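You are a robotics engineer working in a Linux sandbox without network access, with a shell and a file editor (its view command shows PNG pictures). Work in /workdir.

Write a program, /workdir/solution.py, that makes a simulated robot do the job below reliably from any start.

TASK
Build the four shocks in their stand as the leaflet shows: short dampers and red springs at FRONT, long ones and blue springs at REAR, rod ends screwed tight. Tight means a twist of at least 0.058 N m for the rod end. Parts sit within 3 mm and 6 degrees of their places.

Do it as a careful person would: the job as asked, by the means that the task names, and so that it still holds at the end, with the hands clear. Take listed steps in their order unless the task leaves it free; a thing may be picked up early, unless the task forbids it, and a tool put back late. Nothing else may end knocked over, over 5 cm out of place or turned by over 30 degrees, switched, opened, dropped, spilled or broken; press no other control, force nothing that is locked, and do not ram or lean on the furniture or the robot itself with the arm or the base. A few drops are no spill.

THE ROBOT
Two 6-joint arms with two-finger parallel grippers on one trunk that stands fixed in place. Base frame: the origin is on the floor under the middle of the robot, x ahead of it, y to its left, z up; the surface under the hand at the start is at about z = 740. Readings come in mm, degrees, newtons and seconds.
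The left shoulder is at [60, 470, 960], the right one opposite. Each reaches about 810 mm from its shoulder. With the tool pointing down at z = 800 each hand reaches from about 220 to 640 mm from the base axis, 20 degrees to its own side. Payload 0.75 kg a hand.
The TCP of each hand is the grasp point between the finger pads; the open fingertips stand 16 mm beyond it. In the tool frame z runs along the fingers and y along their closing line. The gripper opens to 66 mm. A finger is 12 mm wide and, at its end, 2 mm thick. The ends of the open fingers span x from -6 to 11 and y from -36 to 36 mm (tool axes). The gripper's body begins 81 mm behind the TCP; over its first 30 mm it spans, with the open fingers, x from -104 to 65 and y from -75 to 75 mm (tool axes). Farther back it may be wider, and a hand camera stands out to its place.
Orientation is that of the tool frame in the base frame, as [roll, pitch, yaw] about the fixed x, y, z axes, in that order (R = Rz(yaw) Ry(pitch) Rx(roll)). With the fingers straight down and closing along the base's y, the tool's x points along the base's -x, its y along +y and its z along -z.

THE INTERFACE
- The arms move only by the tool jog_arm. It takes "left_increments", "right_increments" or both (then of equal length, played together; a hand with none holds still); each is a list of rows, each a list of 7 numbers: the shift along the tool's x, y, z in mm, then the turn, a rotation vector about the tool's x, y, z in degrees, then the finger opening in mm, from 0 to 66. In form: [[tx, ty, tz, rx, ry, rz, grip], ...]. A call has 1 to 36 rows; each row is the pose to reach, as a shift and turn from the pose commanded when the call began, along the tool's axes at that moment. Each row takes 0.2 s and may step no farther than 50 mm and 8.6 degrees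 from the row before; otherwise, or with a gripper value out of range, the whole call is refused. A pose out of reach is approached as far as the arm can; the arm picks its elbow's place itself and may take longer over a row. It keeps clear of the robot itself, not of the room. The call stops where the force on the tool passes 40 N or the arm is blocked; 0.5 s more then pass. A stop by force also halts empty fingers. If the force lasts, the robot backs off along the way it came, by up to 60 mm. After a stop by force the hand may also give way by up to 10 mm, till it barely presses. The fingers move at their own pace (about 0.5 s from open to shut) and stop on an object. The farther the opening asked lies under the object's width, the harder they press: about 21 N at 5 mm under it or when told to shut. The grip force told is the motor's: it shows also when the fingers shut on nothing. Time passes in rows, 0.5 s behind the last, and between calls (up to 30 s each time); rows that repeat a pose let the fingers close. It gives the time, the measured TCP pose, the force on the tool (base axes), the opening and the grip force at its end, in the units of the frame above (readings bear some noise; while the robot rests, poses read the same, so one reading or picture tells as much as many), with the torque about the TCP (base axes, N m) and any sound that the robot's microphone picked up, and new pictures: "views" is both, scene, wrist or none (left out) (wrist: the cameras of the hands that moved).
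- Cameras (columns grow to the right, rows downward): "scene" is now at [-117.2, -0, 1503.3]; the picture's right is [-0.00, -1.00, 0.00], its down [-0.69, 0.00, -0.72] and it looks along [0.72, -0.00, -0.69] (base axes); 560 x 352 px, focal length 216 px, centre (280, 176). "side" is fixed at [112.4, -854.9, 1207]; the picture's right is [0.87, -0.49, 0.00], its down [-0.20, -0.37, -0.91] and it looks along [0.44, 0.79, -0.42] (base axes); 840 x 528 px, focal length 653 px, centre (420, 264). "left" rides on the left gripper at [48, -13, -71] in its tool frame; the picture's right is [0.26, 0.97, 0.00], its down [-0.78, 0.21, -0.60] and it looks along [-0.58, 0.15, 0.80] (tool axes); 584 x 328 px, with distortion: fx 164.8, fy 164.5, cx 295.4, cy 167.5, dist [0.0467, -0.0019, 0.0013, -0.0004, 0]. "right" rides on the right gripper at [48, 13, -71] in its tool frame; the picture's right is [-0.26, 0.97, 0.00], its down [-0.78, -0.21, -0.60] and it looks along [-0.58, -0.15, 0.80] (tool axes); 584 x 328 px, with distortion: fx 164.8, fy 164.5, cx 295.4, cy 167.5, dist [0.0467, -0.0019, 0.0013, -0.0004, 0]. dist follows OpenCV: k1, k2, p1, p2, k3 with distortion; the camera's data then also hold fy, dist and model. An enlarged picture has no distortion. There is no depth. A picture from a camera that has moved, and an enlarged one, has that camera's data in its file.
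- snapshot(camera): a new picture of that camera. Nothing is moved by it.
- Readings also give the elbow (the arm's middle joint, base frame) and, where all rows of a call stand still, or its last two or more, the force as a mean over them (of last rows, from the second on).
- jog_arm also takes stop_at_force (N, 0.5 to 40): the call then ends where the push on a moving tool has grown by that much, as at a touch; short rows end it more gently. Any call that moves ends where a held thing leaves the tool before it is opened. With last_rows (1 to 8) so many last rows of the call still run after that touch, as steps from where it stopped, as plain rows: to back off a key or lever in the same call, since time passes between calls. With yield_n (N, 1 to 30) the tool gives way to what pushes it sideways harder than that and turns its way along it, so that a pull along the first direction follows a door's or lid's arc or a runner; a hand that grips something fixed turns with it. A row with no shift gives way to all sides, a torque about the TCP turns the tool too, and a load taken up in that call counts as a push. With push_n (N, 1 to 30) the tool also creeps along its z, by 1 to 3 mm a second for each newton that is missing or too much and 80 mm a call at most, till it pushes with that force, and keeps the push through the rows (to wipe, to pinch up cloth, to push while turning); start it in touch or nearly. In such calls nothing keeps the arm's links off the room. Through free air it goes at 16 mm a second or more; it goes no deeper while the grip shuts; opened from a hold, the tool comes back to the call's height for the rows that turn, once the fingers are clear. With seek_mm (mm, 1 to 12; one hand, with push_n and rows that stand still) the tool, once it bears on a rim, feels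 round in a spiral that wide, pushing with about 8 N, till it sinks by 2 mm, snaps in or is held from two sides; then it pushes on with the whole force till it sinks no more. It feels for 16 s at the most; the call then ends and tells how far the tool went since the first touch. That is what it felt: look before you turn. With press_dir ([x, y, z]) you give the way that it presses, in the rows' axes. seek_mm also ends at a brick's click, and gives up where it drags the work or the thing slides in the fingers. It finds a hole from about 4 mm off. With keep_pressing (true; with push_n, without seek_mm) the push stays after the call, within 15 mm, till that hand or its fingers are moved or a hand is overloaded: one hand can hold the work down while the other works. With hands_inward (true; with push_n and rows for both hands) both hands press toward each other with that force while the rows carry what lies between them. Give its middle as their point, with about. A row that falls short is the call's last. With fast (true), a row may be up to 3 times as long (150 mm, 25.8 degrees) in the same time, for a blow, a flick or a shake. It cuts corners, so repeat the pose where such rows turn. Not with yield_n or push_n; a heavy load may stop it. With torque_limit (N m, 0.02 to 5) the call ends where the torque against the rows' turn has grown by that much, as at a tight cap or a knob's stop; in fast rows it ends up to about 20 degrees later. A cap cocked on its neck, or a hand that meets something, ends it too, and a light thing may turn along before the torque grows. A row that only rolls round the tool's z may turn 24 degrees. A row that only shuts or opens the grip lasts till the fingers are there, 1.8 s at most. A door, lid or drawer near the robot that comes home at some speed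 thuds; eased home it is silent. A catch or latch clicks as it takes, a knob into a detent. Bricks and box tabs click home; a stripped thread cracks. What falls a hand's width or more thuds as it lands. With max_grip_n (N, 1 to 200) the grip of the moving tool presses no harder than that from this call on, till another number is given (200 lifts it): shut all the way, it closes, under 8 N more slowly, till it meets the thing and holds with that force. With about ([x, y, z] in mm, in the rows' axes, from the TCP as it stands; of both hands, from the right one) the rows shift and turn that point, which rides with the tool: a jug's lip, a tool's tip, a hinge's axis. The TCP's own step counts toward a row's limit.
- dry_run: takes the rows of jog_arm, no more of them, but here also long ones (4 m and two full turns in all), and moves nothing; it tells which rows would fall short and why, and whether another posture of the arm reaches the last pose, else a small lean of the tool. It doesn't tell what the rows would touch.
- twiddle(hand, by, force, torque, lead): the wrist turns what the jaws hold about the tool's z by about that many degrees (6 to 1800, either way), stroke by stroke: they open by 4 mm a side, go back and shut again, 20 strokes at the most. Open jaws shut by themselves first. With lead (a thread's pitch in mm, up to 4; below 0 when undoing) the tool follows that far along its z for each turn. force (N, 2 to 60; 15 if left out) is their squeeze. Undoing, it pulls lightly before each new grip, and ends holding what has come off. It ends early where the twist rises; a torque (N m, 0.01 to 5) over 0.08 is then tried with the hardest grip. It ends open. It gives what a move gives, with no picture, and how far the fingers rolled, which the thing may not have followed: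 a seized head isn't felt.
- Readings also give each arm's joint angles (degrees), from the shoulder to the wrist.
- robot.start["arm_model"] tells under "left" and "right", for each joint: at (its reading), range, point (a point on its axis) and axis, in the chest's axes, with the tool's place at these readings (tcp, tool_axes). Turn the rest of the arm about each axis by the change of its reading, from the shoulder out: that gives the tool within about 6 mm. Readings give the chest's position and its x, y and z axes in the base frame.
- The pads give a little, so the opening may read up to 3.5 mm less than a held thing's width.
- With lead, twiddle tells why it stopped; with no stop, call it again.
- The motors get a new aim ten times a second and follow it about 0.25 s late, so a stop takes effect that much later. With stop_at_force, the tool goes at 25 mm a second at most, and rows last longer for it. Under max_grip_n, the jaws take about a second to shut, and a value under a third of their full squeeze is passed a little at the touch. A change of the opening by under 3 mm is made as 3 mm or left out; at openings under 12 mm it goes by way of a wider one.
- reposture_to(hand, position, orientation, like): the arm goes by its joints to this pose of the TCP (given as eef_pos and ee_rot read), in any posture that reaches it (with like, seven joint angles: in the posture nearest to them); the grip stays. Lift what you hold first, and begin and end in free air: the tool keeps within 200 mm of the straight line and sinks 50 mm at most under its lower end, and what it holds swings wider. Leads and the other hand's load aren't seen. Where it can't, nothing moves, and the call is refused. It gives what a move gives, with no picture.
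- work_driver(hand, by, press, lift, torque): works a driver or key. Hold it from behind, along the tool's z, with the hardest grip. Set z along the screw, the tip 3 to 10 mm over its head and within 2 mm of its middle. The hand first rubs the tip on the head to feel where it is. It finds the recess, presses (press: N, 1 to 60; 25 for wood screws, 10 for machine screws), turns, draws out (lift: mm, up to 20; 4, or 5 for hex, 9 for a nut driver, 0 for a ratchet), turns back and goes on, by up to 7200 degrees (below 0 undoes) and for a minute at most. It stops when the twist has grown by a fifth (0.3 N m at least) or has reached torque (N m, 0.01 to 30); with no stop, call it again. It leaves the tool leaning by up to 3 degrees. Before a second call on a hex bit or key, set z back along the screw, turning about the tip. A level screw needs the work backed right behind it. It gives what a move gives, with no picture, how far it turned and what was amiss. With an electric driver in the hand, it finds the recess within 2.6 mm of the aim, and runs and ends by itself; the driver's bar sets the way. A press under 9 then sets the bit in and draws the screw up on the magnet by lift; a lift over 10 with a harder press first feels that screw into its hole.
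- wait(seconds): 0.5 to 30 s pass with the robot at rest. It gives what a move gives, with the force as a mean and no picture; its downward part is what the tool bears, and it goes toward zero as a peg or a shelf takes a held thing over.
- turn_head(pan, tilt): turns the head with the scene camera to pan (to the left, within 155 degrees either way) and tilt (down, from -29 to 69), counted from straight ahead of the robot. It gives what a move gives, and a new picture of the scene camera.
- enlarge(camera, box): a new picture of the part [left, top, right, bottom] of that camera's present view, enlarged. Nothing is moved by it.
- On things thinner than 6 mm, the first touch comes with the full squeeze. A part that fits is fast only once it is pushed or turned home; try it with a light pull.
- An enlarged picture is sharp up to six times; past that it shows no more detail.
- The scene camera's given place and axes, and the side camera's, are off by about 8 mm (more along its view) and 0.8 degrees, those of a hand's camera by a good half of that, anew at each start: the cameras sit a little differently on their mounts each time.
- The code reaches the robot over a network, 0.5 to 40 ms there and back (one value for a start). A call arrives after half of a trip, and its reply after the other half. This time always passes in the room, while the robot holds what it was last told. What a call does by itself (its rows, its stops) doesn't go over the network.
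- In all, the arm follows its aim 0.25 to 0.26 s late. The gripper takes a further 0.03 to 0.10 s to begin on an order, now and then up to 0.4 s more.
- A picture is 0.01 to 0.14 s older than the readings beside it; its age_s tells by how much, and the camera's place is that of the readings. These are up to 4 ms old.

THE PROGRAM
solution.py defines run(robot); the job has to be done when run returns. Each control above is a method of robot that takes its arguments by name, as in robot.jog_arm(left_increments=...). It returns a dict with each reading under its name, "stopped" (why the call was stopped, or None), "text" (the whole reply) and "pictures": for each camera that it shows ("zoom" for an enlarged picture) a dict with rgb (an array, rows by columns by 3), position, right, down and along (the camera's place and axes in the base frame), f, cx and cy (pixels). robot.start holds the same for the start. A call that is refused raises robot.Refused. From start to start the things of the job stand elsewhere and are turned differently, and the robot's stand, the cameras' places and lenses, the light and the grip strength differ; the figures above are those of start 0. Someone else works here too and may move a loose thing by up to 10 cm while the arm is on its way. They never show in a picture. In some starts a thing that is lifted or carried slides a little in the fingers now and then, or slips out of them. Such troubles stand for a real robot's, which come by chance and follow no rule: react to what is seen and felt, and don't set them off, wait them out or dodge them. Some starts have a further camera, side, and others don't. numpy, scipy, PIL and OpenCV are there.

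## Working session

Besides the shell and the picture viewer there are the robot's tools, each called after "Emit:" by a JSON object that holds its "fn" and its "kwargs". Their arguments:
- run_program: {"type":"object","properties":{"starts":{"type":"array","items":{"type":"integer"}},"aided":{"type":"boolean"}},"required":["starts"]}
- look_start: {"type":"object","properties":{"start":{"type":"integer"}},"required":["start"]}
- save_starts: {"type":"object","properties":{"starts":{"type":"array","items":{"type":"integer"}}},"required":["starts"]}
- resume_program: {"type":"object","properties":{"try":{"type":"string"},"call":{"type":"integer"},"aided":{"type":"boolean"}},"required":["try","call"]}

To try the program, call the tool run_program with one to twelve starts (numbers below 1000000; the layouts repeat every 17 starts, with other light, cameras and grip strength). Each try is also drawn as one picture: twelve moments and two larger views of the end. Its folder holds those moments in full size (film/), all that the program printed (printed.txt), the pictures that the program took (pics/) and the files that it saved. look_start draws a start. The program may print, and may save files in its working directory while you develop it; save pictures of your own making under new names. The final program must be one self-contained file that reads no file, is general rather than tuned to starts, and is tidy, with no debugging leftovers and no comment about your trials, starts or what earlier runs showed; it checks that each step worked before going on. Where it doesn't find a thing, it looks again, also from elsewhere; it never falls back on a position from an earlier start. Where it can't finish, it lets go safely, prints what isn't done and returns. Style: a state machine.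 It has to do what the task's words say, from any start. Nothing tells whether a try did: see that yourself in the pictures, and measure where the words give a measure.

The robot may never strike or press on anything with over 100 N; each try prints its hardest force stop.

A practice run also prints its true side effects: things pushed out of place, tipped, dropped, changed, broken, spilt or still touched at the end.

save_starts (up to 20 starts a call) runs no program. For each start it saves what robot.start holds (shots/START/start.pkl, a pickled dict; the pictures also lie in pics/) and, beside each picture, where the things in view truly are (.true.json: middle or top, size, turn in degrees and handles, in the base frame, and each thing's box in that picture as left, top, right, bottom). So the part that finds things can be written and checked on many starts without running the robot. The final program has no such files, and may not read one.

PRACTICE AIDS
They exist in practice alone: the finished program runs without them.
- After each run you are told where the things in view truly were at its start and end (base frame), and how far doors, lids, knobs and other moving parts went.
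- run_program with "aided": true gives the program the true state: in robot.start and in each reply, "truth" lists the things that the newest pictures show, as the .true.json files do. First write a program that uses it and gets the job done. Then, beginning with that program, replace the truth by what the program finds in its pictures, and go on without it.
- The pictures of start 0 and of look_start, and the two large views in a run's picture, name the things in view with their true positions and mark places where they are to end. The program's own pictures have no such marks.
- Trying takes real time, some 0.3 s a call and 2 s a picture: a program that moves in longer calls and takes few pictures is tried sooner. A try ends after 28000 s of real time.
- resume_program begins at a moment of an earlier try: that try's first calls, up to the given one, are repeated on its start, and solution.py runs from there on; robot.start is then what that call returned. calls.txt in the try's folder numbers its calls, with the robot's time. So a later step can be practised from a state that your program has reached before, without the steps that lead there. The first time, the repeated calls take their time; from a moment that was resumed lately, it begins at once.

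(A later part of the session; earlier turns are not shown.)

Emit:
{"fn": "run_program", "kwargs": {"starts": [0,1,3,9]}}

```text
start 0: the program ran to its end; ended at 493 s after 660 calls; force stops 0; side effects: none; picture: runs/034_start0/film.png
truly, at the start (base frame, mm): short damper middle [596.0, 191.0, 801.0], turned -100.0 degrees; red spring middle [484.0, 225.0, 769.0], turned -122.0 degrees; spring cup middle [481.0, -481.0, 747.0], turned -16.0 degrees; short damper middle [597.0, 287.0, 801.0], turned -93.0 degrees; red spring middle [359.0, 242.0, 769.0], turned -51.0 degrees; spring cup middle [553.0, -74.0, 747.0], turned 103.0 degrees; long damper middle [596.0, 239.0, 809.0], turned -86.0 degrees; blue spring middle [400.0, 164.0, 777.0], turned 67.0 degrees; spring cup middle [305.0, -265.0, 747.0], turned -77.0 degrees; long damper middle [595.0, 143.0, 809.0], turned -79.0 degrees; blue spring middle [509.0, 155.0, 777.0], turned 105.0 degrees; spring cup middle [447.0, -57.0, 747.0], turned -5.0 degrees; rod end middle [545.0, -289.0, 766.0], turned -97.0 degrees; rod end middle [549.0, -331.0, 766.0], turned -87.0 degrees; rod end middle [553.0, -372.0, 766.0], turned -77.0 degrees; rod end middle [579.0, -476.0, 745.0], turned -148.0 degrees
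truly, at the end (base frame, mm): short damper middle [599.0, 191.0, 801.0], turned -99.0 degrees; red spring middle [484.0, 225.0, 769.0], turned -122.0 degrees; spring cup middle [481.0, -481.0, 747.0], turned -16.0 degrees; short damper middle [599.0, 287.0, 801.0], turned -91.0 degrees; red spring middle [359.0, 242.0, 769.0], turned -51.0 degrees; spring cup middle [420.0, -1.0, 747.0], turned 157.0 degrees; long damper middle [398.0, 310.0, 751.0], turned 163.0 degrees; blue spring middle [400.0, 164.0, 777.0], turned 67.0 degrees; spring cup middle [305.0, -265.0, 747.0], turned -77.0 degrees; long damper middle [505.0, -78.0, 813.0], turned -90.0 degrees; blue spring middle [509.0, 155.0, 777.0], turned 105.0 degrees; spring cup middle [447.0, -57.0, 747.0], turned -5.0 degrees; rod end middle [545.0, -289.0, 766.0], turned -97.0 degrees; rod end middle [549.0, -331.0, 766.0], turned -87.0 degrees; rod end middle [553.0, -372.0, 766.0], turned -77.0 degrees; rod end middle [579.0, -476.0, 745.0], turned -148.0 degrees
Not done: shock 1 from the front lacks its damper, spring, cup, rod end.
Not done: shock 2 from the front lacks its damper, spring, cup, rod end.
Not done: shock 3 from the front lacks its spring, cup, rod end.
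Not done: shock 4 from the front lacks its damper, spring, cup, rod end.
hops 7 calls 660 285 s cpu 48 ['pick the fingers did not close on the long damper', 'pick the fingers did not close on the long damper', 'pick the long damper is not where it was', 'pick the fingers did not close on the long damper', 'pick the fingers did not close on the long damper'] []

start 1: the program ran to its end; ended at 502 s after 465 calls; force stops 0; side effects: none; picture: runs/034_start1/film.png
truly, at the start (base frame, mm): short damper middle [596.0, 293.0, 801.0], turned -102.0 degrees; red spring middle [441.0, 344.0, 769.0], turned -120.0 degrees; spring cup middle [392.0, -359.0, 747.0], turned -53.0 degrees; short damper middle [600.0, 389.0, 801.0], turned -95.0 degrees; red spring middle [374.0, 322.0, 769.0], turned -57.0 degrees; spring cup middle [597.0, -228.0, 747.0], turned -47.0 degrees; long damper middle [598.0, 341.0, 809.0], turned -88.0 degrees; blue spring middle [344.0, 189.0, 777.0], turned 20.0 degrees; spring cup middle [602.0, 122.0, 747.0], turned -13.0 degrees; long damper middle [594.0, 245.0, 809.0], turned -81.0 degrees; blue spring middle [425.0, 287.0, 777.0], turned -10.0 degrees; spring cup middle [417.0, -38.0, 747.0], turned 115.0 degrees; rod end middle [522.0, -143.0, 766.0], turned -97.0 degrees; rod end middle [526.0, -185.0, 766.0], turned -87.0 degrees; rod end middle [512.0, -223.0, 759.0], turned -139.0 degrees; rod end middle [516.0, -313.0, 745.0], turned 177.0 degrees
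truly, at the end (base frame, mm): short damper middle [505.0, 134.0, 805.0], turned -90.0 degrees; red spring middle [441.0, 344.0, 769.0], turned -120.0 degrees; spring cup middle [392.0, -359.0, 747.0], turned -53.0 degrees; short damper middle [505.0, 78.0, 805.0], turned -90.0 degrees; red spring middle [374.0, 322.0, 769.0], turned -57.0 degrees; spring cup middle [597.0, -228.0, 747.0], turned -47.0 degrees; long damper middle [505.0, -34.0, 813.0], turned -90.0 degrees; blue spring middle [344.0, 189.0, 777.0], turned 20.0 degrees; spring cup middle [602.0, 122.0, 747.0], turned -13.0 degrees; long damper middle [505.0, 22.0, 813.0], turned -90.0 degrees; blue spring middle [505.0, 22.0, 822.0], turned 23.0 degrees; spring cup middle [417.0, -38.0, 747.0], turned 115.0 degrees; rod end middle [523.0, -141.0, 766.0], turned -96.0 degrees; rod end middle [527.0, -183.0, 766.0], turned -87.0 degrees; rod end middle [356.0, -211.0, 745.0], turned -48.0 degrees; rod end middle [516.0, -313.0, 745.0], turned 177.0 degrees
Not done: shock 1 from the front lacks its spring, cup, rod end.
Not done: shock 2 from the front lacks its spring, cup, rod end.
Not done: shock 3 from the front lacks its cup, rod end.
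Not done: shock 4 from the front lacks its spring, cup, rod end.
hops 7 calls 465 224 s cpu 28 ['pick the long damper is not where it was'] []

start 3: the program ran to its end; ended at 655 s after 1033 calls; force stops 0; side effects: none; picture: runs/034_start3/film.png
truly, at the start (base frame, mm): short damper middle [605.0, 248.0, 801.0], turned -100.0 degrees; red spring middle [645.0, 128.0, 769.0], turned -111.0 degrees; spring cup middle [712.0, -239.0, 747.0], turned 115.0 degrees; short damper middle [606.0, 344.0, 801.0], turned -93.0 degrees; red spring middle [503.0, 310.0, 769.0], turned 16.0 degrees; spring cup middle [496.0, 50.0, 747.0], turned 97.0 degrees; long damper middle [605.0, 296.0, 809.0], turned -86.0 degrees; blue spring middle [425.0, 101.0, 777.0], turned 51.0 degrees; spring cup middle [389.0, -129.0, 747.0], turned 166.0 degrees; long damper middle [604.0, 200.0, 809.0], turned -79.0 degrees; blue spring middle [468.0, 249.0, 777.0], turned 110.0 degrees; spring cup middle [518.0, -366.0, 747.0], turned 93.0 degrees; rod end middle [573.0, -176.0, 766.0], turned -80.0 degrees; rod end middle [597.0, -200.0, 759.0], turned 76.0 degrees; rod end middle [631.0, -299.0, 759.0], turned -52.0 degrees; rod end middle [625.0, -433.0, 745.0], turned 135.0 degrees
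truly, at the end (base frame, mm): short damper middle [606.0, 248.0, 801.0], turned -100.0 degrees; red spring middle [645.0, 128.0, 769.0], turned -111.0 degrees; spring cup middle [712.0, -239.0, 747.0], turned 115.0 degrees; short damper middle [604.0, 345.0, 801.0], turned -90.0 degrees; red spring middle [493.0, 305.0, 769.0], turned 9.0 degrees; spring cup middle [496.0, 50.0, 747.0], turned 97.0 degrees; long damper middle [503.0, 343.0, 751.0], turned 26.0 degrees; blue spring middle [425.0, 101.0, 777.0], turned 51.0 degrees; spring cup middle [389.0, -129.0, 747.0], turned 166.0 degrees; long damper middle [555.0, -28.0, 813.0], turned -89.0 degrees; blue spring middle [468.0, 249.0, 777.0], turned 110.0 degrees; spring cup middle [518.0, -366.0, 747.0], turned 93.0 degrees; rod end middle [566.0, -169.0, 766.0], turned -82.0 degrees; rod end middle [292.0, -136.0, 745.0], turned -21.0 degrees; rod end middle [356.0, -206.0, 745.0], turned 136.0 degrees; rod end middle [625.0, -433.0, 745.0], turned 135.0 degrees
Not done: shock 1 from the front lacks its damper, spring, cup, rod end.
Not done: shock 2 from the front lacks its damper, spring, cup, rod end.
Not done: shock 3 from the front lacks its spring, cup, rod end.
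Not done: shock 4 from the front lacks its damper, spring, cup, rod end.
hops 7 calls 1033 430 s cpu 80 ['pick the fingers did not close on the long damper', 'pick the fingers did not close on the long damper', 'pick the fingers did not close on the long damper', 'pick the long damper is not where it was'] []

start 9: the program ran to its end; ended at 569 s after 547 calls; force stops 0; side effects: none; picture: runs/034_start9/film.png
truly, at the start (base frame, mm): short damper middle [577.0, 307.0, 801.0], turned -107.0 degrees; red spring middle [596.0, 176.0, 769.0], turned -132.0 degrees; spring cup middle [611.0, -16.0, 747.0], turned 43.0 degrees; short damper middle [591.0, 402.0, 801.0], turned -100.0 degrees; red spring middle [474.0, 404.0, 769.0], turned 18.0 degrees; spring cup middle [406.0, 73.0, 747.0], turned 103.0 degrees; long damper middle [584.0, 355.0, 809.0], turned -93.0 degrees; blue spring middle [598.0, 118.0, 777.0], turned -97.0 degrees; spring cup middle [353.0, -209.0, 747.0], turned 39.0 degrees; long damper middle [570.0, 260.0, 809.0], turned -86.0 degrees; blue spring middle [443.0, 345.0, 777.0], turned 141.0 degrees; spring cup middle [499.0, -317.0, 747.0], turned 11.0 degrees; rod end middle [576.0, -97.0, 745.0], turned -165.0 degrees; rod end middle [643.0, -217.0, 766.0], turned -111.0 degrees; rod end middle [629.0, -257.0, 766.0], turned -101.0 degrees; rod end middle [604.0, -301.0, 759.0], turned -152.0 degrees
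truly, at the end (base frame, mm): short damper middle [505.0, 78.0, 805.0], turned -89.0 degrees; red spring middle [596.0, 176.0, 769.0], turned -132.0 degrees; spring cup middle [289.0, -138.0, 747.0], turned 176.0 degrees; short damper middle [505.0, 134.0, 805.0], turned -88.0 degrees; red spring middle [474.0, 404.0, 769.0], turned 18.0 degrees; spring cup middle [406.0, 73.0, 747.0], turned 103.0 degrees; long damper middle [505.0, -34.0, 813.0], turned -88.0 degrees; blue spring middle [598.0, 118.0, 777.0], turned -97.0 degrees; spring cup middle [353.0, -209.0, 747.0], turned 39.0 degrees; long damper middle [505.0, 22.0, 813.0], turned -90.0 degrees; blue spring middle [443.0, 345.0, 777.0], turned 141.0 degrees; spring cup middle [499.0, -317.0, 747.0], turned 11.0 degrees; rod end middle [291.0, -211.0, 745.0], turned 46.0 degrees; rod end middle [643.0, -217.0, 766.0], turned -111.0 degrees; rod end middle [629.0, -257.0, 766.0], turned -101.0 degrees; rod end middle [604.0, -301.0, 759.0], turned -152.0 degrees
Not done: shock 1 from the front lacks its spring, cup, rod end.
Not done: shock 2 from the front lacks its spring, cup, rod end.
Not done: shock 3 from the front lacks its spring, cup, rod end.
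Not done: shock 4 from the front lacks its spring, cup, rod end.
hops 7 calls 547 277 s cpu 39 [] []
```

```bash
cd /workdir && wc -l src/*.py dev/*.py && ls runs | tail -8
```

```text
    90 src/a_geom.py
   238 src/b_view.py
   421 src/c_arm.py
   211 src/d_parts.py
   137 src/d_sight.py
   189 src/e_bench.py
   202 src/f_plan.py
   397 src/g_job.py
    59 dev/common.py
    62 dev/hooks.py
    60 dev/ops.py
     1 dev/opt.py
    34 dev/t1.py
    14 dev/t10.py
    11 dev/t11.py
    16 dev/t12.py
     7 dev/t13.py
    19 dev/t14.py
    44 dev/t2.py
    23 dev/t3.py
    34 dev/t4.py
    13 dev/t5.py
    18 dev/t5b.py
    11 dev/t6.py
    11 dev/t7.py
    12 dev/t8.py
    22 dev/t9.py
  2356 total
033_start5
033_start6
033_start7
033_start8
034_start0
034_start1
034_start3
034_start9
```

```bash
cd /workdir && cat src/g_job.py
```

```text
# ---------------------------------------------------------------- the job

# Hand poses as x, distance to the hand's own side, z, azimuth and lean.
CALIBRATION_POSES = [(330, 330, 200, 20, 0), (330, 330, 185, -60, 0), (330, 330, 185, 100, 0), (300, 80, 185, 55, 0),
                     (400, 50, 185, 50, 35), (380, 150, 185, 85, 30), (400, 300, 185, -15, 30), (430, 420, 185, 10, 25),
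                     (400, 420, 185, 10, -20), (520, 100, 185, 40, 20)]
LOOKOUTS = [(190, 280, 430, 8, 26), (270, 170, 380, 5, 8), (400, 430, 370, 45, 25)]
TIGHTENING = 0.11    # N m, about twice what the task asks for
THREAD_TRAVEL = 4.9


def azimuth(R):
    """The way that the tool faces, read off its closing line."""
    return atan2(-R[0, 1], R[1, 1])


class Job:
    """The state machine: each state is a method that returns the next state."""

    def __init__(self, robot):
        self.robot, self.bench = robot, Bench()
        self.arms = [Arm(robot, "right"), Arm(robot, "left")]
        self.sketches, self.failed = [], []
        self.hop = self.turning = None
        self.hops = self.troubles = 0

    def run(self, state):
        while state:
            try:
                state = state()
            except (Trouble, self.robot.Refused) as trouble:
                note("TROUBLE", state.__name__, trouble)
                self.troubles += 1
                state = self.recover if self.troubles < 30 else None
        self.report()

    # --- getting about

    def other(self, arm):
        return self.arms[arm is self.arms[0]]

    def ceiling(self):
        return 168.0 if self.bench.stand is None or self.bench.missing() and not any(arm.held for arm in self.arms) \
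            else self.bench.obstacles().ceiling()

    def travel(self, arm, p, R, grip=None):
        """Goes up, over everything, and ends at this pose or straight over it."""
        ceiling = self.ceiling()
        arm.rise(ceiling)
        arm.swing(arm.over(p, R, ceiling), R, ceiling, Obstacles([], self.bench.leaflet), grip)

    def go_to(self, arm, station, grip=None):
        x, y, z, facing, lean = station
        p = np.array([x, -arm.mirror * y, z], float)
        if norm(arm.pose()[0] - p) > 20:
            self.travel(arm, p, attitude(arm.mirror * facing, lean), grip)

    def park(self, arm):
        self.go_to(arm, LOOKOUTS[0], 0)

    def watch(self, arm, point):
        """Sends the other hand to where its camera sees the point from the side; returns the hands that see it."""
        watcher, obstacles = self.other(arm), self.bench.obstacles()
        distance, facing = (a.ravel() for a in np.meshgrid([150.0, 200.0, 260.0], SPINS))
        R = attitude(facing, 35)
        p = np.r_[point[:2], max(self.ceiling() + 18, 175)] - distance[:, None] * heading(facing)
        cost = posture_cost(watcher, p, R) + ((np.abs(wrap(facing - azimuth(arm.pose()[1]))) - 90) / 15) ** 2 + distance / 30
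        busy = cKDTree(np.r_[arm.bulk() @ arm.pose()[1].T + arm.pose()[0], arm.links(arm.q)])
        for k in np.flatnonzero(cost < NEVER):
            hand, camera = gripper_points(66) @ R[k].T + p[k], p[k] + R[k] @ watcher.camera_seat[0]
            ray = point + 8 * Z + np.arange(28, norm(camera - point), 6)[:, None] * unit(camera - point)
            room = busy.query(np.r_[hand, watcher.links(watcher.joints(p[k], R[k]))])[0].min()
            cost[k] += NEVER * (room < 70 or obstacles.clearance(hand) < 10) + 20 * ramp(room, 110, 70) + 30 * ramp(obstacles.clearance(ray), 8, 0)
        best = cost.argmin()
        note("watch", facing[best], distance[best], cost[best])
        if cost[best] >= NEVER:
            return [arm]
        self.travel(watcher, p[best], R[best], 66)
        return [arm, watcher]

    # --- measuring

    def close_up(self, arm, points, margin, *shown):
        """An enlarged view of these points, with the parts that may confuse it hidden."""
        view = arm.zoom(arm.look(), points, margin)
        p, R = self.other(arm).pose()
        outlines = [finger @ R.T + p for finger in finger_points(self.other(arm).gap)]
        outlines += [piece for part in self.bench.loose + self.bench.mounted() if part not in shown for piece in part.hull()]
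        return view.masked([piece for piece in outlines if view.inside(view.project(piece)).any()])

    def sight(self, arm, part):
        """Measures a resting part from close by."""
        view = self.close_up(arm, [part.at(35 * (part.kind == "damper")), part.at(min(part.height, part.neck))], 24, part)
        middle, before = part.at(part.middle), part.R
        yaws = [0.0] if part.upright() and part.kind != "rod end" else np.arange(-45.0, 46.0, 15.0)
        poses = [(middle - part.middle * R[:, 2], R) for R in rot_z(np.array(yaws)) @ part.R]
        score, part.p, part.R = search([view], part.shape, poses, spread(12, 1.0))
        share = self.bench.refine([view], part, 3.0)
        part.R = max(part.R, part.R @ rot_z(180), key=lambda R: np.sum(R * before))
        note("sight", score, share, part.at(part.middle) - middle, rotvec(part.R @ before.T))
        keep("sight", view, part.shape, part.p, part.R)
        return score > 0.55 and share > 0.4

    def gauge(self, eyes, entry):
        """Measures how the part sits in the hand, against the stand or cup that it is to meet at entry."""
        arm, part, slot = self.hop.arm, self.hop.part, self.hop.slot
        shock = [] if slot is None else self.bench.shocks[slot]
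        guide = [] if slot is None else {"damper": STAND, "rod end": [CUP]}.get(part.kind, [])
        guide_p, guide_R = (shock[-1].p, shock[-1].R) if shock else self.bench.stand
        p, R = arm.pose()
        points = [entry, p + R @ part.seat[0], p + R @ PAD]
        points += [guide_p + 4 * Z] if guide == [CUP] else [guide_p + np.sign(SLOT_PLACES[slot]) * 50 * guide_R[:, 1]] if guide else []
        views = [self.close_up(eye, points, 14, *shock) for eye in eyes]
        p, R = arm.pose()
        part.p, part.R = p + R @ part.seat[0], R @ part.seat[1]
        for view in views if guide else []:
            ray = unit(guide_p - view.p)
            across = unit(np.cross(Z, ray))
            frame = np.array([across, np.cross(ray, across), ray]).T
            seen, _, share = fit([view.masked(part.hull(), 2)], guide, guide_p, guide_R, [2, 2, 0.3, 0.01, 0.01, 0.01], frame=frame)
            view.p = view.p - (seen - guide_p) * (share > 0.3)
            note(" guide", share, (seen - guide_p) @ frame)
            keep("guide", view, guide[-1], guide_p, guide_R)
        if guide == STAND:
            views = [view.masked([piece @ guide_R.T + guide_p for piece in STAND[2].pieces], 0.3) for view in views]
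        shape = damper_shape(part.neck, tab=True) if part.kind == "damper" else part.shape
        pads = p + R @ PAD
        poses = [(pads + turn @ (part.p - pads), turn @ part.R) for turn in rot(np.arange(-24.0, 25.0, 6.0)[:, None] * R[:, 1])]
        score, found_p, found_R = search(views, shape, poses, spread(8, 1.0, (R[:, 0], R[:, 2])))
        doubt = [3, 3, 3, 5, 5, 0.1 if part.round else 8]
        fits = [fit(views, [shape], found_p, found_R @ rot_z(yaw), doubt, pads) for yaw in ([-8, 8] if part.kind == "damper" else [0])]
        found_p, found_R, share = max(fits, key=lambda item: item[2])
        note("gauge", score, share, found_p - part.p, rotvec(found_R @ part.R.T))
        for view in views: keep("held", view, shape, found_p, found_R)
        if share < 0.35:
            raise Trouble(f"the {part} does not show between the fingers")
        part.p, part.R, part.seat = found_p, found_R, (R.T @ (found_p - p), R.T @ found_R)

    # --- states

    def calibrate(self):
        """Fits each arm's model to where its camera finds itself over the mat's grid."""
        for arm in self.arms:
            arm.anchor(arm.joints(np.array([300, -arm.mirror * 330, 280.0]), attitude(0, 0)))
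        for arm in self.arms:
            arm.calibration[12:15] = self.arms[0].calibration[12:15]
            for station in CALIBRATION_POSES:
                self.travel(arm, np.array(station[:3]) * [1.0, -arm.mirror, 1.0], attitude(arm.mirror * station[3], station[4]))
                view = arm.look(9.0 if not arm.sightings else 4.5 if len(arm.sightings) < 3 else 3.0)
                if view.errors is not None:
                    arm.sightings.append((arm.q, view.p, view.R, view.errors))
                    self.sketches.append(view)
                    arm.calibrate()
            note("calibrated", len(arm.sightings), arm.calibration[:6], arm.calibration[12:15])
            self.park(arm)
        return self.survey

    def survey(self):
        """Checks that the parts are where they were, and looks from more and more places for those that are not."""
        bench, views = self.bench, []
        for arm in self.arms:
            self.park(arm)
        if not bench.missing() and not bench.gone([arm.look() for arm in self.arms]):
            return self.choose
        for lookout, least in zip(LOOKOUTS, (0.8, 0.7, 0.5)):
            for arm in self.arms:
                self.go_to(arm, lookout, 0)
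            views += [arm.panorama() for arm in self.arms]
            if bench.stand is None:
                bench.find_stand(views)
                if bench.stand is None:
                    continue
                bench.find_table(views + self.sketches)
                self.sketches = []
            bench.find_boards(views)
            note("gone", [str(part) for part in bench.gone(views)])
            bench.forget(bench.gone(views))
            bench.find_parts(views, least)
            if not bench.missing():
                break
        note("survey", len(views), [(str(part), count) for part, count in bench.missing()])
        shot(self, views)
        for arm in self.arms:
            self.park(arm)
        return self.finish if bench.stand is None else self.choose

    def choose(self):
        """Takes up the leaflet's steps in their order."""
        bench = self.bench
        checkpoint(self)
        self.hops += 1
        for kind in KINDS[min(map(len, bench.shocks)):] if self.hops < 80 else []:
            self.hop = Planner(self.arms, bench, self.failed).next_hop(kind)
            if self.hop:
                note("HOP", self.hops, describe(self.hop))
                return self.pick
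            break
        return self.finish

    def pick(self):
        """Goes over the part, measures it and takes it."""
        hop, bench = self.hop, self.bench
        arm, part = hop.arm, hop.part
        waist, opening = (PINCH_WAIST, PINCH_OPENING) if hop.pinch else (part.waist, part.opening)

        def grasp_pose():
            R = part.R @ hop.grasp
            return pads_at(part.at(waist), R, part.floor()), R

        p, R = planned = grasp_pose()
        hover = (np.concatenate(part.hull())[:, 2].max() - part.at(waist)[2] + 24) * Z
        self.travel(arm, p, R, opening)
        arm.move(p + hover, R)
        if not self.sight(arm, part):
            bench.loose = [other for other in bench.loose if any(other is bench.parked(index) for index in range(4))]
            raise Trouble(f"the {part} is not where it was")
        p, R = grasp_pose()
        if norm(p - planned[0]) > 8 or norm(rotvec(R @ planned[1].T)) > 14:
            self.failed.append((part.at(part.middle), planned[1]))
            return self.choose
        arm.settle(p + 0.6 * hover, R, 2.0, 2)
        error = arm.settle(p, R, 0.9, 5)
        p, R = arm.pose()
        gap, by_faces = arm.squeeze(0), abs(hop.grasp[0, 1]) > 0.7
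        low, high = (5, 27) if hop.pinch else part.gaps if part.kind != "rod end" else (5.5, 9.5) if by_faces else (11, 14.5)
        note("grip", error, gap)
        if not low < gap < high:
            arm.squeeze(opening)
            bench.loose.remove(part)
            raise Trouble(f"the fingers did not close on the {part}")
        bench.loose.remove(part)
        arm.held, part.seat = part, ((part.at(waist) - p) @ R * [1, 0, 1] - waist * hop.grasp[2], hop.grasp.T)
        return self.carry

    def carry(self):
        arm, part, goal = self.hop.arm, self.hop.part, self.hop.goal
        R, gap = goal.R @ self.hop.grasp, arm.gap
        self.travel(arm, goal.p - R @ part.seat[0], R)
        note("carried", arm.gap)
        if arm.gap < min(gap - 2, 5):
            raise Trouble(f"the {part} has left the fingers")
        return self.place if goal.upright() else self.lay_down

    def lay_down(self):
        """Lays the part on the mat; the survey then finds how it has come to lie."""
        arm, part, goal = self.hop.arm, self.hop.part, self.hop.goal
        waist = PINCH_WAIST if self.hop.pinch else part.waist
        R, point = goal.R @ self.hop.grasp, part.seat[0] + waist * part.seat[1][:, 2]
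        depth = arm.lower(point, goal.at(waist), R, 1.0)
        note("laid", depth)
        self.let_go(arm, PINCH_OPENING if self.hop.pinch else part.opening)
        return self.survey

    def place(self):
        """Lowers the part upright onto the mat, into its slot, or onto its shock."""
        arm, part, goal, slot = self.hop.arm, self.hop.part, self.hop.goal, self.hop.slot
        # Height over the goal at which the part meets what takes it, and the least and most that it has to go on from there.
        height, least, most = (0.0, -2.0, 1.5) if slot is None else {
            "damper": (TAB, 12.0, 15.7), "spring": (part.neck - 34, part.neck - 39, part.neck - 36),
            "cup": (20.0, 18.6, 21.0), "rod end": (6.2, -0.5, 3.0)}[part.kind]
        entry, eyes = goal.p + height * Z, None
        hover = (44 if part.kind == "spring" and slot is not None else 18) * Z
        R = goal.R @ self.hop.grasp
        for attempt in range(5):
            arm.move(entry + hover - R @ part.seat[0], R)
            eyes = eyes or self.watch(arm, entry)
            for _ in range(2):
                self.gauge(eyes, entry)
                R = turn_between(part.R[:, 2], Z) @ arm.pose()[1]
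                if part.kind == "damper":
                    R = rot_z(wrap(azimuth(goal.R) - azimuth(R @ part.seat[1]), 180)) @ R
                if norm(rotvec(R @ arm.pose()[1].T)) < 7:
                    break
                arm.move(entry + hover - R @ part.seat[0], R)
            if posture_cost(arm, goal.p - R @ part.seat[0], R) >= NEVER:
                raise Trouble(f"the {part} has slid too far in the fingers")
            depth = arm.lower(part.seat[0], entry, R, min(most, 21))
            if most > 21 and depth > 19:
                arm.move(entry - most * Z - R @ part.seat[0], R, free=False)
                depth = (entry - arm.spot(part.seat[0]))[2]
            note("depth", depth, traced())
            for eye in eyes[1:]: keep("down", eye.zoom(eye.look(), [entry, entry + 15 * Z], 15))
            if slot is not None and part.kind == "rod end":
                if least < depth < most:
                    return self.start_thread
            elif depth > least:
                return self.release
        raise Trouble(f"the {part} does not go home")

    def let_go(self, arm, opening):
        arm.relax()
        arm.squeeze(opening)
        arm.held = None
        arm.rise(self.ceiling())

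    def release(self):
        """Opens the fingers and checks that the part stands where it was put."""
        bench, (_, arm, part, _, goal, slot, _) = self.bench, self.hop
        part.p, part.R = goal.p, goal.R
        due = slot in bench.wanting(part)
        (bench.shocks[slot] if due else bench.loose).append(part)
        self.let_go(arm, part.opening)
        shock = [] if slot is None else bench.shocks[slot]
        points = [part.at(35 * (part.kind == "damper")), part.at(min(part.height, part.neck))]
        views = [self.close_up(eye, points, 16, part, *shock) for eye in self.arms if norm(eye.pose()[0] - part.p) < 350]
        score, p, R = search(views, part.shape, [(part.p, part.R)], np.concatenate([spread(3, 1.5) + z * Z for z in range(-2, 12)]))
        p, R, share = fit(views, [part.shape], p, R, [2, 2, 3, 3, 3, 20 if part.kind == "rod end" else 0.1], p + part.middle * Z)
        note("check", score, share, p + part.middle * R[:, 2] - part.at(part.middle), rotvec(R @ part.R.T))
        for view in views: keep("check", view, part.shape, p, R)
        if score < 0.4 and slot is None:
            bench.loose.remove(part)
        return self.survey

    def start_thread(self):
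        """Gives the rod end its first turn, in the grip that brought it."""
        bench, (_, arm, part, _, goal, slot, _) = self.bench, self.hop
        arm.relax()
        self.park(self.other(arm))
        eye, pad = goal.at(part.waist + THREAD_TRAVEL), part.seat[0] + part.waist * part.seat[1][:, 2]
        arm.glide(arm.cone(eye - 5 * Z, pad, arm.pose()[1], -STROKE), dwell=1, free=False)
        offset = arm.spot(pad) - eye
        note("first", offset, arm.gap)
        if offset[2] < -3.2:
            raise Trouble("the rod end has slipped off the rod")
        R = goal.R @ self.hop.grasp
        part.p, part.R = goal.p, goal.R
        bench.shocks[slot].append(part)
        self.turning = arm, slot, azimuth(R), angle(R[:, 2], -Z)
        arm.squeeze(part.opening)
        arm.held = None
        return self.screw

    def screw(self):
        """Turns the rod end stroke by stroke, the hand swinging round the rod, till two strokes in a row meet the torque."""
        arm, slot, first, lean = self.turning
        part, last = self.bench.shocks[slot][-1], first - STROKE
        now, turned, stops = last + wrap(azimuth(arm.pose()[1]) - last), 0.0, 0
        for stroke in range(48):
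            eye = part.at(part.waist + max(THREAD_TRAVEL - 0.7 * turned / 360, 0.5))
            start = min(now + 86, first) if now < last + 20 else max(now - 2, last + 50)
            R = attitude(start, lean)
            if stops:
                arm.move(eye + 22 * Z - R @ PAD, R)
            else:
                arm.glide(arm.cone(eye, PAD, attitude(now, lean), start - now), dwell=2)
            error = arm.settle(eye - R @ PAD, R, 1.8, 3)
            gap = arm.squeeze(0)
            if gap < 4:
                self.bench.forget([part])
                raise Trouble("the rod end has come off the rod")
            stopped = arm.send(arm.leading(arm.cone(eye - 4 * Z, PAD, R, last - start), 0)[0], torque_limit=TIGHTENING)
            now = last + wrap(azimuth(arm.pose()[1]) - last)
            stroked(arm, start, now, error, gap, stopped)
            turned, stops = turned + start - now - 4, (stops + 1) * bool(stopped)
            arm.squeeze(part.opening)
            arm.regain()
            if stops == 2:
                break
        note("screwed", stroke, turned, stops, strokes())
        arm.rise(self.ceiling())
        eyes = self.watch(arm, part.p)
        views = [self.close_up(eye, [part.p - 12 * Z, part.at(part.height)], 12, *self.bench.shocks[slot]) for eye in eyes]
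        p, R, share = max((fit(views, [part.shape], part.p, rot_z(now + yaw), [2, 2, 3, 2, 2, 15], part.at(12)) for yaw in (0, 90)), key=lambda item: item[2])
        note("seated", share, p + 12 * R[:, 2] - part.at(12), angle(R[:, 2], Z))
        for view in views: keep("seated", view, part.shape, p, R)
        self.bench.tight[slot] = stops == 2
        return self.survey

    def recover(self):
        """Frees the hands after trouble: what they still hold goes back onto the mat."""
        if self.hop:
            self.failed.append((self.hop.part.at(self.hop.part.middle), self.hop.part.R @ self.hop.grasp))
        for arm in self.arms:
            if arm.held and arm.gap > 4:
                return self.finish
            arm.held = None
            arm.squeeze(max(arm.grip, 26))
            arm.regain()
        return self.survey

    def finish(self):
        for arm in self.arms:
            self.park(arm)
        return None

    def report(self):
        for index, shock in enumerate(self.bench.shocks):
            lacking = KINDS[len(shock):] or ["tightening"] * (not self.bench.tight[index])
            if lacking:
                print(f"Not done: shock {index + 1} from the front lacks its {', '.join(lacking)}.")


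def run(robot):
    job = Job(robot)
    job.run(job.calibrate)
```

```bash
cd /workdir && cat src/a_geom.py src/b_view.py
```

```text
import copy
from collections import namedtuple

import cv2
import numpy as np
from scipy import ndimage
from scipy.optimize import least_squares
from scipy.spatial import cKDTree
from scipy.spatial.transform import Rotation

# World frame: mm and degrees, z = 0 on the mat, x and y along the mat's printed grid.
X, Y, Z = np.eye(3)
GRID = 50.0
MAT_HEIGHT = 740.0


class Trouble(Exception):
    """A step did not work out; the state machine takes stock and tries again."""


# ---------------------------------------------------------------- geometry

def norm(v):
    return np.linalg.norm(v, axis=-1)


def unit(v):
    v = np.asarray(v, float)
    return v / np.maximum(norm(v), 1e-9)[..., None]


def sin(a):
    return np.sin(np.radians(a))


def cos(a):
    return np.cos(np.radians(a))


def atan2(y, x):
    return np.degrees(np.arctan2(y, x))


def wrap(a, period=360.0):
    return (a + period / 2) % period - period / 2


def dot(a, b):
    return np.sum(a * b, axis=-1)


def stack(*columns):
    return np.stack(np.broadcast_arrays(*columns), -1).astype(float)


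def heading(a):
    return stack(cos(a), sin(a), 0)


def rot(vector):
    return Rotation.from_rotvec(np.radians(vector)).as_matrix()


def rotvec(R):
    return np.degrees(Rotation.from_matrix(R).as_rotvec())


def rot_z(a):
    c, s = cos(a), sin(a)
    return stack(c, -s, 0, s, c, 0, 0, 0, 1).reshape(np.shape(a) + (3, 3))


def rot_y(a):
    c, s = cos(a), sin(a)
    return stack(c, 0, s, 0, 1, 0, -s, 0, c).reshape(np.shape(a) + (3, 3))


def attitude(azimuth, lean):
    """Tool axes with a level closing line and the fingers leaning from straight down toward azimuth."""
    return rot_z(azimuth) @ rot_y(180.0 - lean)


def angle(a, b):
    return atan2(norm(np.cross(a, b)), dot(a, b))


def turn_between(a, b):
    return rot(unit(np.cross(a, b)) * angle(a, b))


# ---------------------------------------------------------------- pictures

def sample(image, uv):
    """Bilinear values of image at the pixel positions uv; zero outside it."""
    flat = uv.reshape(-1, 2).astype(np.float32)
    count = len(flat)
    flat = np.vstack([flat, np.zeros((512 - count % 512, 2), np.float32)]).reshape(-1, 512, 2)
    values = cv2.remap(image, flat, None, cv2.INTER_LINEAR, borderMode=cv2.BORDER_CONSTANT)
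    return values.reshape((-1,) + image.shape[2:])[:count].reshape(uv.shape[:-1] + image.shape[2:])


def ramp(x, zero, one):
    return np.clip((x - zero) / (one - zero), 0, 1)


class View:
    """A picture with its lens and the camera's pose (p, R)."""

    def __init__(self, picture, mat=None):
        self.rgb = picture["rgb"].astype(np.float32)
        self.size = np.array(self.rgb.shape[1::-1])
        self.focal = np.array([picture["f"], picture.get("fy", picture["f"])], float)
        self.centre = np.array([picture["cx"], picture["cy"]], float) - 0.5
        self.dist = picture.get("dist")
        axes = np.array([picture["right"], picture["down"], picture["along"]], float).T
        self.R = Rotation.from_matrix(axes).as_matrix()
        self.p = np.array(picture["position"], float)
        self.mat = mat_colour(self.rgb) if mat is None else mat
        self.blocked = np.zeros(self.rgb.shape[:2], np.float32)
        self.maps = {}

    def distort(self, xy):
        if self.dist is None:
            return xy
        k1, k2, p1, p2, k3 = self.dist
        x, y = xy[..., 0], xy[..., 1]
        r2 = np.minimum(x * x + y * y, 9.0)
        k = 1 + r2 * (k1 + r2 * (k2 + r2 * k3))
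        return np.stack([x * k + 2 * p1 * x * y + p2 * (r2 + 2 * x * x),
                         y * k + p1 * (r2 + 2 * y * y) + 2 * p2 * x * y], -1)

    def pixels(self, local):
        return self.distort(local[..., :2] / np.maximum(local[..., 2:], 1e-3)) * self.focal + self.centre

    def project(self, points):
        return self.pixels((np.asarray(points, float) - self.p) @ self.R)

    def local_rays(self, uv):
        seen = (np.asarray(uv, float) - self.centre) / self.focal
        xy = seen
        for _ in range(0 if self.dist is None else 12):
            xy = xy + 0.75 * (seen - self.distort(xy))
        return np.concatenate([xy, np.ones_like(xy[..., :1])], -1)

    def rays(self, uv):
        return unit(self.local_rays(uv) @ self.R.T)

    def hit(self, uv, height):
        """Where the rays through uv meet the level plane at that height."""
        rays = self.rays(uv)
        return self.p + rays * ((height - self.p[2]) / np.minimum(rays[..., 2], -1e-3))[..., None]

    def inside(self, uv, margin=0.0):
        return ((uv >= margin) & (uv <= self.size - 1 - margin)).all(-1)

    def scale(self, point):
        """Pixels to the millimetre at that point."""
        return self.focal[0] / max((point - self.p) @ self.R[:, 2], 20.0)

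    def lit_like(self, other):
        """Gives this picture the exposure of another one from the same place."""
        uv = np.stack(np.meshgrid(*(np.arange(4, n - 4, 7) for n in self.size)), -1)
        there = other.project(other.p + self.rays(uv))
        both = other.inside(there)
        self.rgb *= (sample(other.rgb, there)[both].mean(0) + 1) / (sample(self.rgb, uv)[both].mean(0) + 1)
        return self

    def block(self, points, margin):
        """Marks the outline of these points, and so many pixels round it, as hidden."""
        hull = cv2.convexHull(np.clip(self.project(points), -5000, 5000).astype(np.int32))
        cv2.fillConvexPoly(self.blocked, hull, 1.0)
        cv2.polylines(self.blocked, [hull], True, 1.0, int(2 * margin) + 1)

    def masked(self, outlines, margin=0.7):
        """A copy with these sets of points, and so many mm round them, hidden."""
        view = copy.copy(self)
        view.blocked = self.blocked.copy()
        for points in outlines:
            view.block(points, margin * view.scale(points.mean(0)))
        return view

    def colour(self, name):
        """How well each pixel has the named colour, from 0 to 1."""
        if not self.maps:
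            rgb = cv2.GaussianBlur(self.rgb, (0, 0), 0.8)
            light = np.maximum(np.maximum(rgb[..., 0], rgb[..., 1]), rgb[..., 2]) / np.float32(self.mat[1])
            red, blue = cv2.split(chroma(rgb) - chroma(self.mat).astype(np.float32))
            lit, tint = ramp(light, 0.2, 0.35), np.abs(red - blue)
            pale = np.maximum(ramp(red + blue, 0.11, 0.22), ramp(light, 1.22, 1.35))
            self.maps.update(
                black=ramp(light, 0.56, 0.36) * np.maximum(1 - lit, ramp(tint, 0.7, 0.4)),
                white=ramp(light, 0.7, 0.95) * pale * ramp(tint, 0.45, 0.3),
                red=lit * ramp(red, 0.4, 0.7) * ramp(blue + 0.25 * red, -0.05, 0.1),
                blue=lit * ramp(blue, 0.3, 0.55) * ramp(blue - red, 0.3, 0.6),
                wood=lit * ramp(red, 0.18, 0.28) * ramp(blue, -0.06, -0.16),
                mat=lit * ramp(np.hypot(red, blue), 0.17, 0.1) * (1 - pale))
        return self.maps[name]


def chroma(rgb):
    """Red and blue against green, on a log scale that leaves out the brightness."""
    logs = np.log(np.maximum(rgb, 0) + 6)
    return logs[..., ::2] - logs[..., 1:2]


def mat_colour(picture):
    """The mat's colour in this picture: the middle of the greenest large share of its pixels."""
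    rgb = cv2.blur(picture, (5, 5))[::4, ::4].reshape(-1, 3)
    tint = chroma(rgb)
    green = (rgb[:, 1] > 55) & (tint[:, 0] < 0.02) & (tint[:, 1] < -0.02) & (tint.min(1) > -0.7)
    if green.sum() < 30:
        return np.array([115.0, 150.0, 120.0])
    rgb, tint = rgb[green], tint[green]
    greenest = tint.sum(1) < np.percentile(tint.sum(1), 15) + 0.1
    return np.median(rgb[greenest], axis=0)


class GridLocator:
    """Finds a camera's pose over the mat from the mat's grid lines."""

    def __init__(self, view):
        self.view = view
        mat = view.mat
        smooth = cv2.GaussianBlur(view.rgb, (0, 0), 1.0)
        green = (norm(chroma(smooth) - chroma(mat)) < 0.13) & (smooth[..., 1] > 0.45 * mat[1])
        green = cv2.morphologyEx(green.astype(np.uint8), cv2.MORPH_CLOSE, np.ones((3, 3)))
        self.mat = cv2.erode(green, np.ones((5, 5)), borderValue=0).astype(np.float32)
        light = view.rgb.mean(2)
        around = cv2.medianBlur(np.clip(np.round(light), 0, 255).astype(np.uint8), 11).astype(np.float32)
        self.lines = np.clip(np.log((light + 4) / (around + 4)), -0.08, 0.15) * self.mat

    def locate(self, doubt):
        """Refines the view's pose, which is good to doubt degrees; returns its standard errors or None."""
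        view = self.view
        p, R = view.p, view.R
        for span in ([0.0, 3.0] if doubt <= 1 else [doubt]):
            for view.p, view.R in (self.guesses(span) if span else [(p, R)]):
                errors = self.refine()
                view.p = np.r_[p[:2] + wrap(view.p[:2] - p[:2], GRID), view.p[2]]
                if errors is not None and norm(rotvec(view.R @ R.T)) < 1.5 + 1.5 * span:
                    return errors
            view.p, view.R = p, R
        return None

    def line_rays(self):
        """Rays through the clearest line pixels."""
        smooth = cv2.GaussianBlur(self.lines, (0, 0), 1.0)
        dy, dx = np.gradient(smooth)
        xx, xy, yy = (cv2.GaussianBlur(a, (0, 0), 3.5) for a in (dx * dx, dx * dy, dy * dy))
        strength = np.maximum(smooth, 0) * np.hypot(xx - yy, 2 * xy) / (xx + yy + 1e-12)
        rows, columns = np.nonzero(cv2.erode(self.mat, np.ones((7, 7))))
        rays = self.view.rays(np.c_[columns, rows])
        steep = np.flatnonzero(rays[:, 2] < -0.5)
        best = steep[np.argsort(-strength[rows, columns][steep])[:min(len(steep) // 15, 2000)]]
        return rays[best[::len(best) // 500 + 1]]

    def guesses(self, span):
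        """Poses under which the line pixels fall on a lattice, the best first."""
        view, rays = self.view, self.line_rays()
        if len(rays) < 100:
            return []
        tilts, yaws = (1.2 * np.arange(-n, n + 1) for n in (int(span / 1.6 + 1), int(span / 1.1 + 1)))
        turns = rot(np.stack(np.meshgrid(tilts, tilts, yaws), -1).reshape(-1, 3))
        seen = (turns @ rays.T).astype(np.float32)
        flat = seen[:, :2] / -seen[:, 2:]
        found = []
        for height in view.p[2] + np.arange(-4 - 1.6 * span, 6 + 1.6 * span, 4.0):
            phase = flat * np.float32(height * 2 * np.pi / GRID)
            waves = np.cos(phase).sum(2) + 1j * np.sin(phase).sum(2)
            score = np.sqrt(np.abs(waves)).sum(1)
            k = score.argmax()
            xy = view.p[:2] + wrap(-np.angle(waves[k]) / (2 * np.pi) * GRID - view.p[:2], GRID)
            found.append((score[k], np.r_[xy, height], turns[k] @ view.R))
        return [item[1:] for item in sorted(found, key=lambda item: -item[0])[:3]]

    def pieces(self):
        """Half-cell pieces of grid line in view, each as a row of points."""
        view = self.view
        line, along = (a.ravel() for a in np.meshgrid(np.arange(-20, 21), np.arange(-20, 21, 0.5)))
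        along = along[:, None] + np.linspace(0.04, 0.46, 12)
        line = line[:, None] + 0 * along
        xy = np.concatenate([np.stack([line, along], -1), np.stack([along, line], -1)])
        points = np.concatenate([(xy + np.round(view.p[:2] / GRID)) * GRID, 0 * xy[..., :1]], -1)
        local = (points[:, 6] - view.p) @ view.R
        distance = norm(local)
        near = distance < min(2.8 * view.focal[0], 4 * view.p[2])
        return points[near & (local[:, 2] > 0.3 * distance) & view.inside(view.pixels(local))]

    def refine(self):
        view = self.view
        pieces = self.pieces()
        if len(pieces) < 20:
            return None
        for reach in (4.0, 2.5, 2.0):
            uv = view.project(pieces)
            along = uv[:, -1] - uv[:, 0]
            across = unit(along[:, ::-1] * [-1, 1])
            offsets = np.arange(-reach - 1.5, reach + 1.51, 0.5)
            band = uv[:, :, None] + across[:, None, None] * offsets[:, None]
            clear = sample(self.mat, band).mean((1, 2)) > 0.8
            profile = ndimage.gaussian_filter1d(sample(self.lines, band).mean(1), 1.0, axis=1)
            peak = profile[:, 3:-3].argmax(1) + 3
            before, top, after = (profile[np.arange(len(peak)), peak + k] for k in (-1, 0, 1))
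            shift = offsets[peak] + 0.25 * (before - after) / np.minimum(before - 2 * top + after, -1e-6)
            good = clear & (top > 0.008) & (top >= before) & (top >= after)
            if good.sum() < 20:
                return None
            points, across = pieces[good].mean(1), across[good]
            seen = (view.project(points) * across).sum(1) + shift[good]
            quality = np.minimum(top[good] / 0.03, 1) ** 2 * np.minimum(norm(along[good]) / 12, 1)

            def misfit(change):
                local = (points - view.p - change[:3]) @ (rot(change[3:]) @ view.R)
                return seen - (view.pixels(local) * across).sum(1)

            for step in range(1, 7):
                error = misfit(np.zeros(6))
                slope = np.array([error - misfit(0.01 * e) for e in np.eye(6)]).T / 0.01
                weight = quality / (1 + (error / max(0.35, reach * 0.6 ** step)) ** 2) ** 2
                spread = np.linalg.inv(slope.T @ (slope * weight[:, None]) + 1e-4 * np.eye(6))
                change = spread @ (slope.T @ (weight * error))
                view.p, view.R = view.p + change[:3], rot(change[3:]) @ view.R
        fitting = (np.abs(error) < 0.6).sum()
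        if fitting < 20 or fitting < 0.65 * clear.sum():
            return None
        return 0.2 * np.sqrt(np.diag(spread))
```

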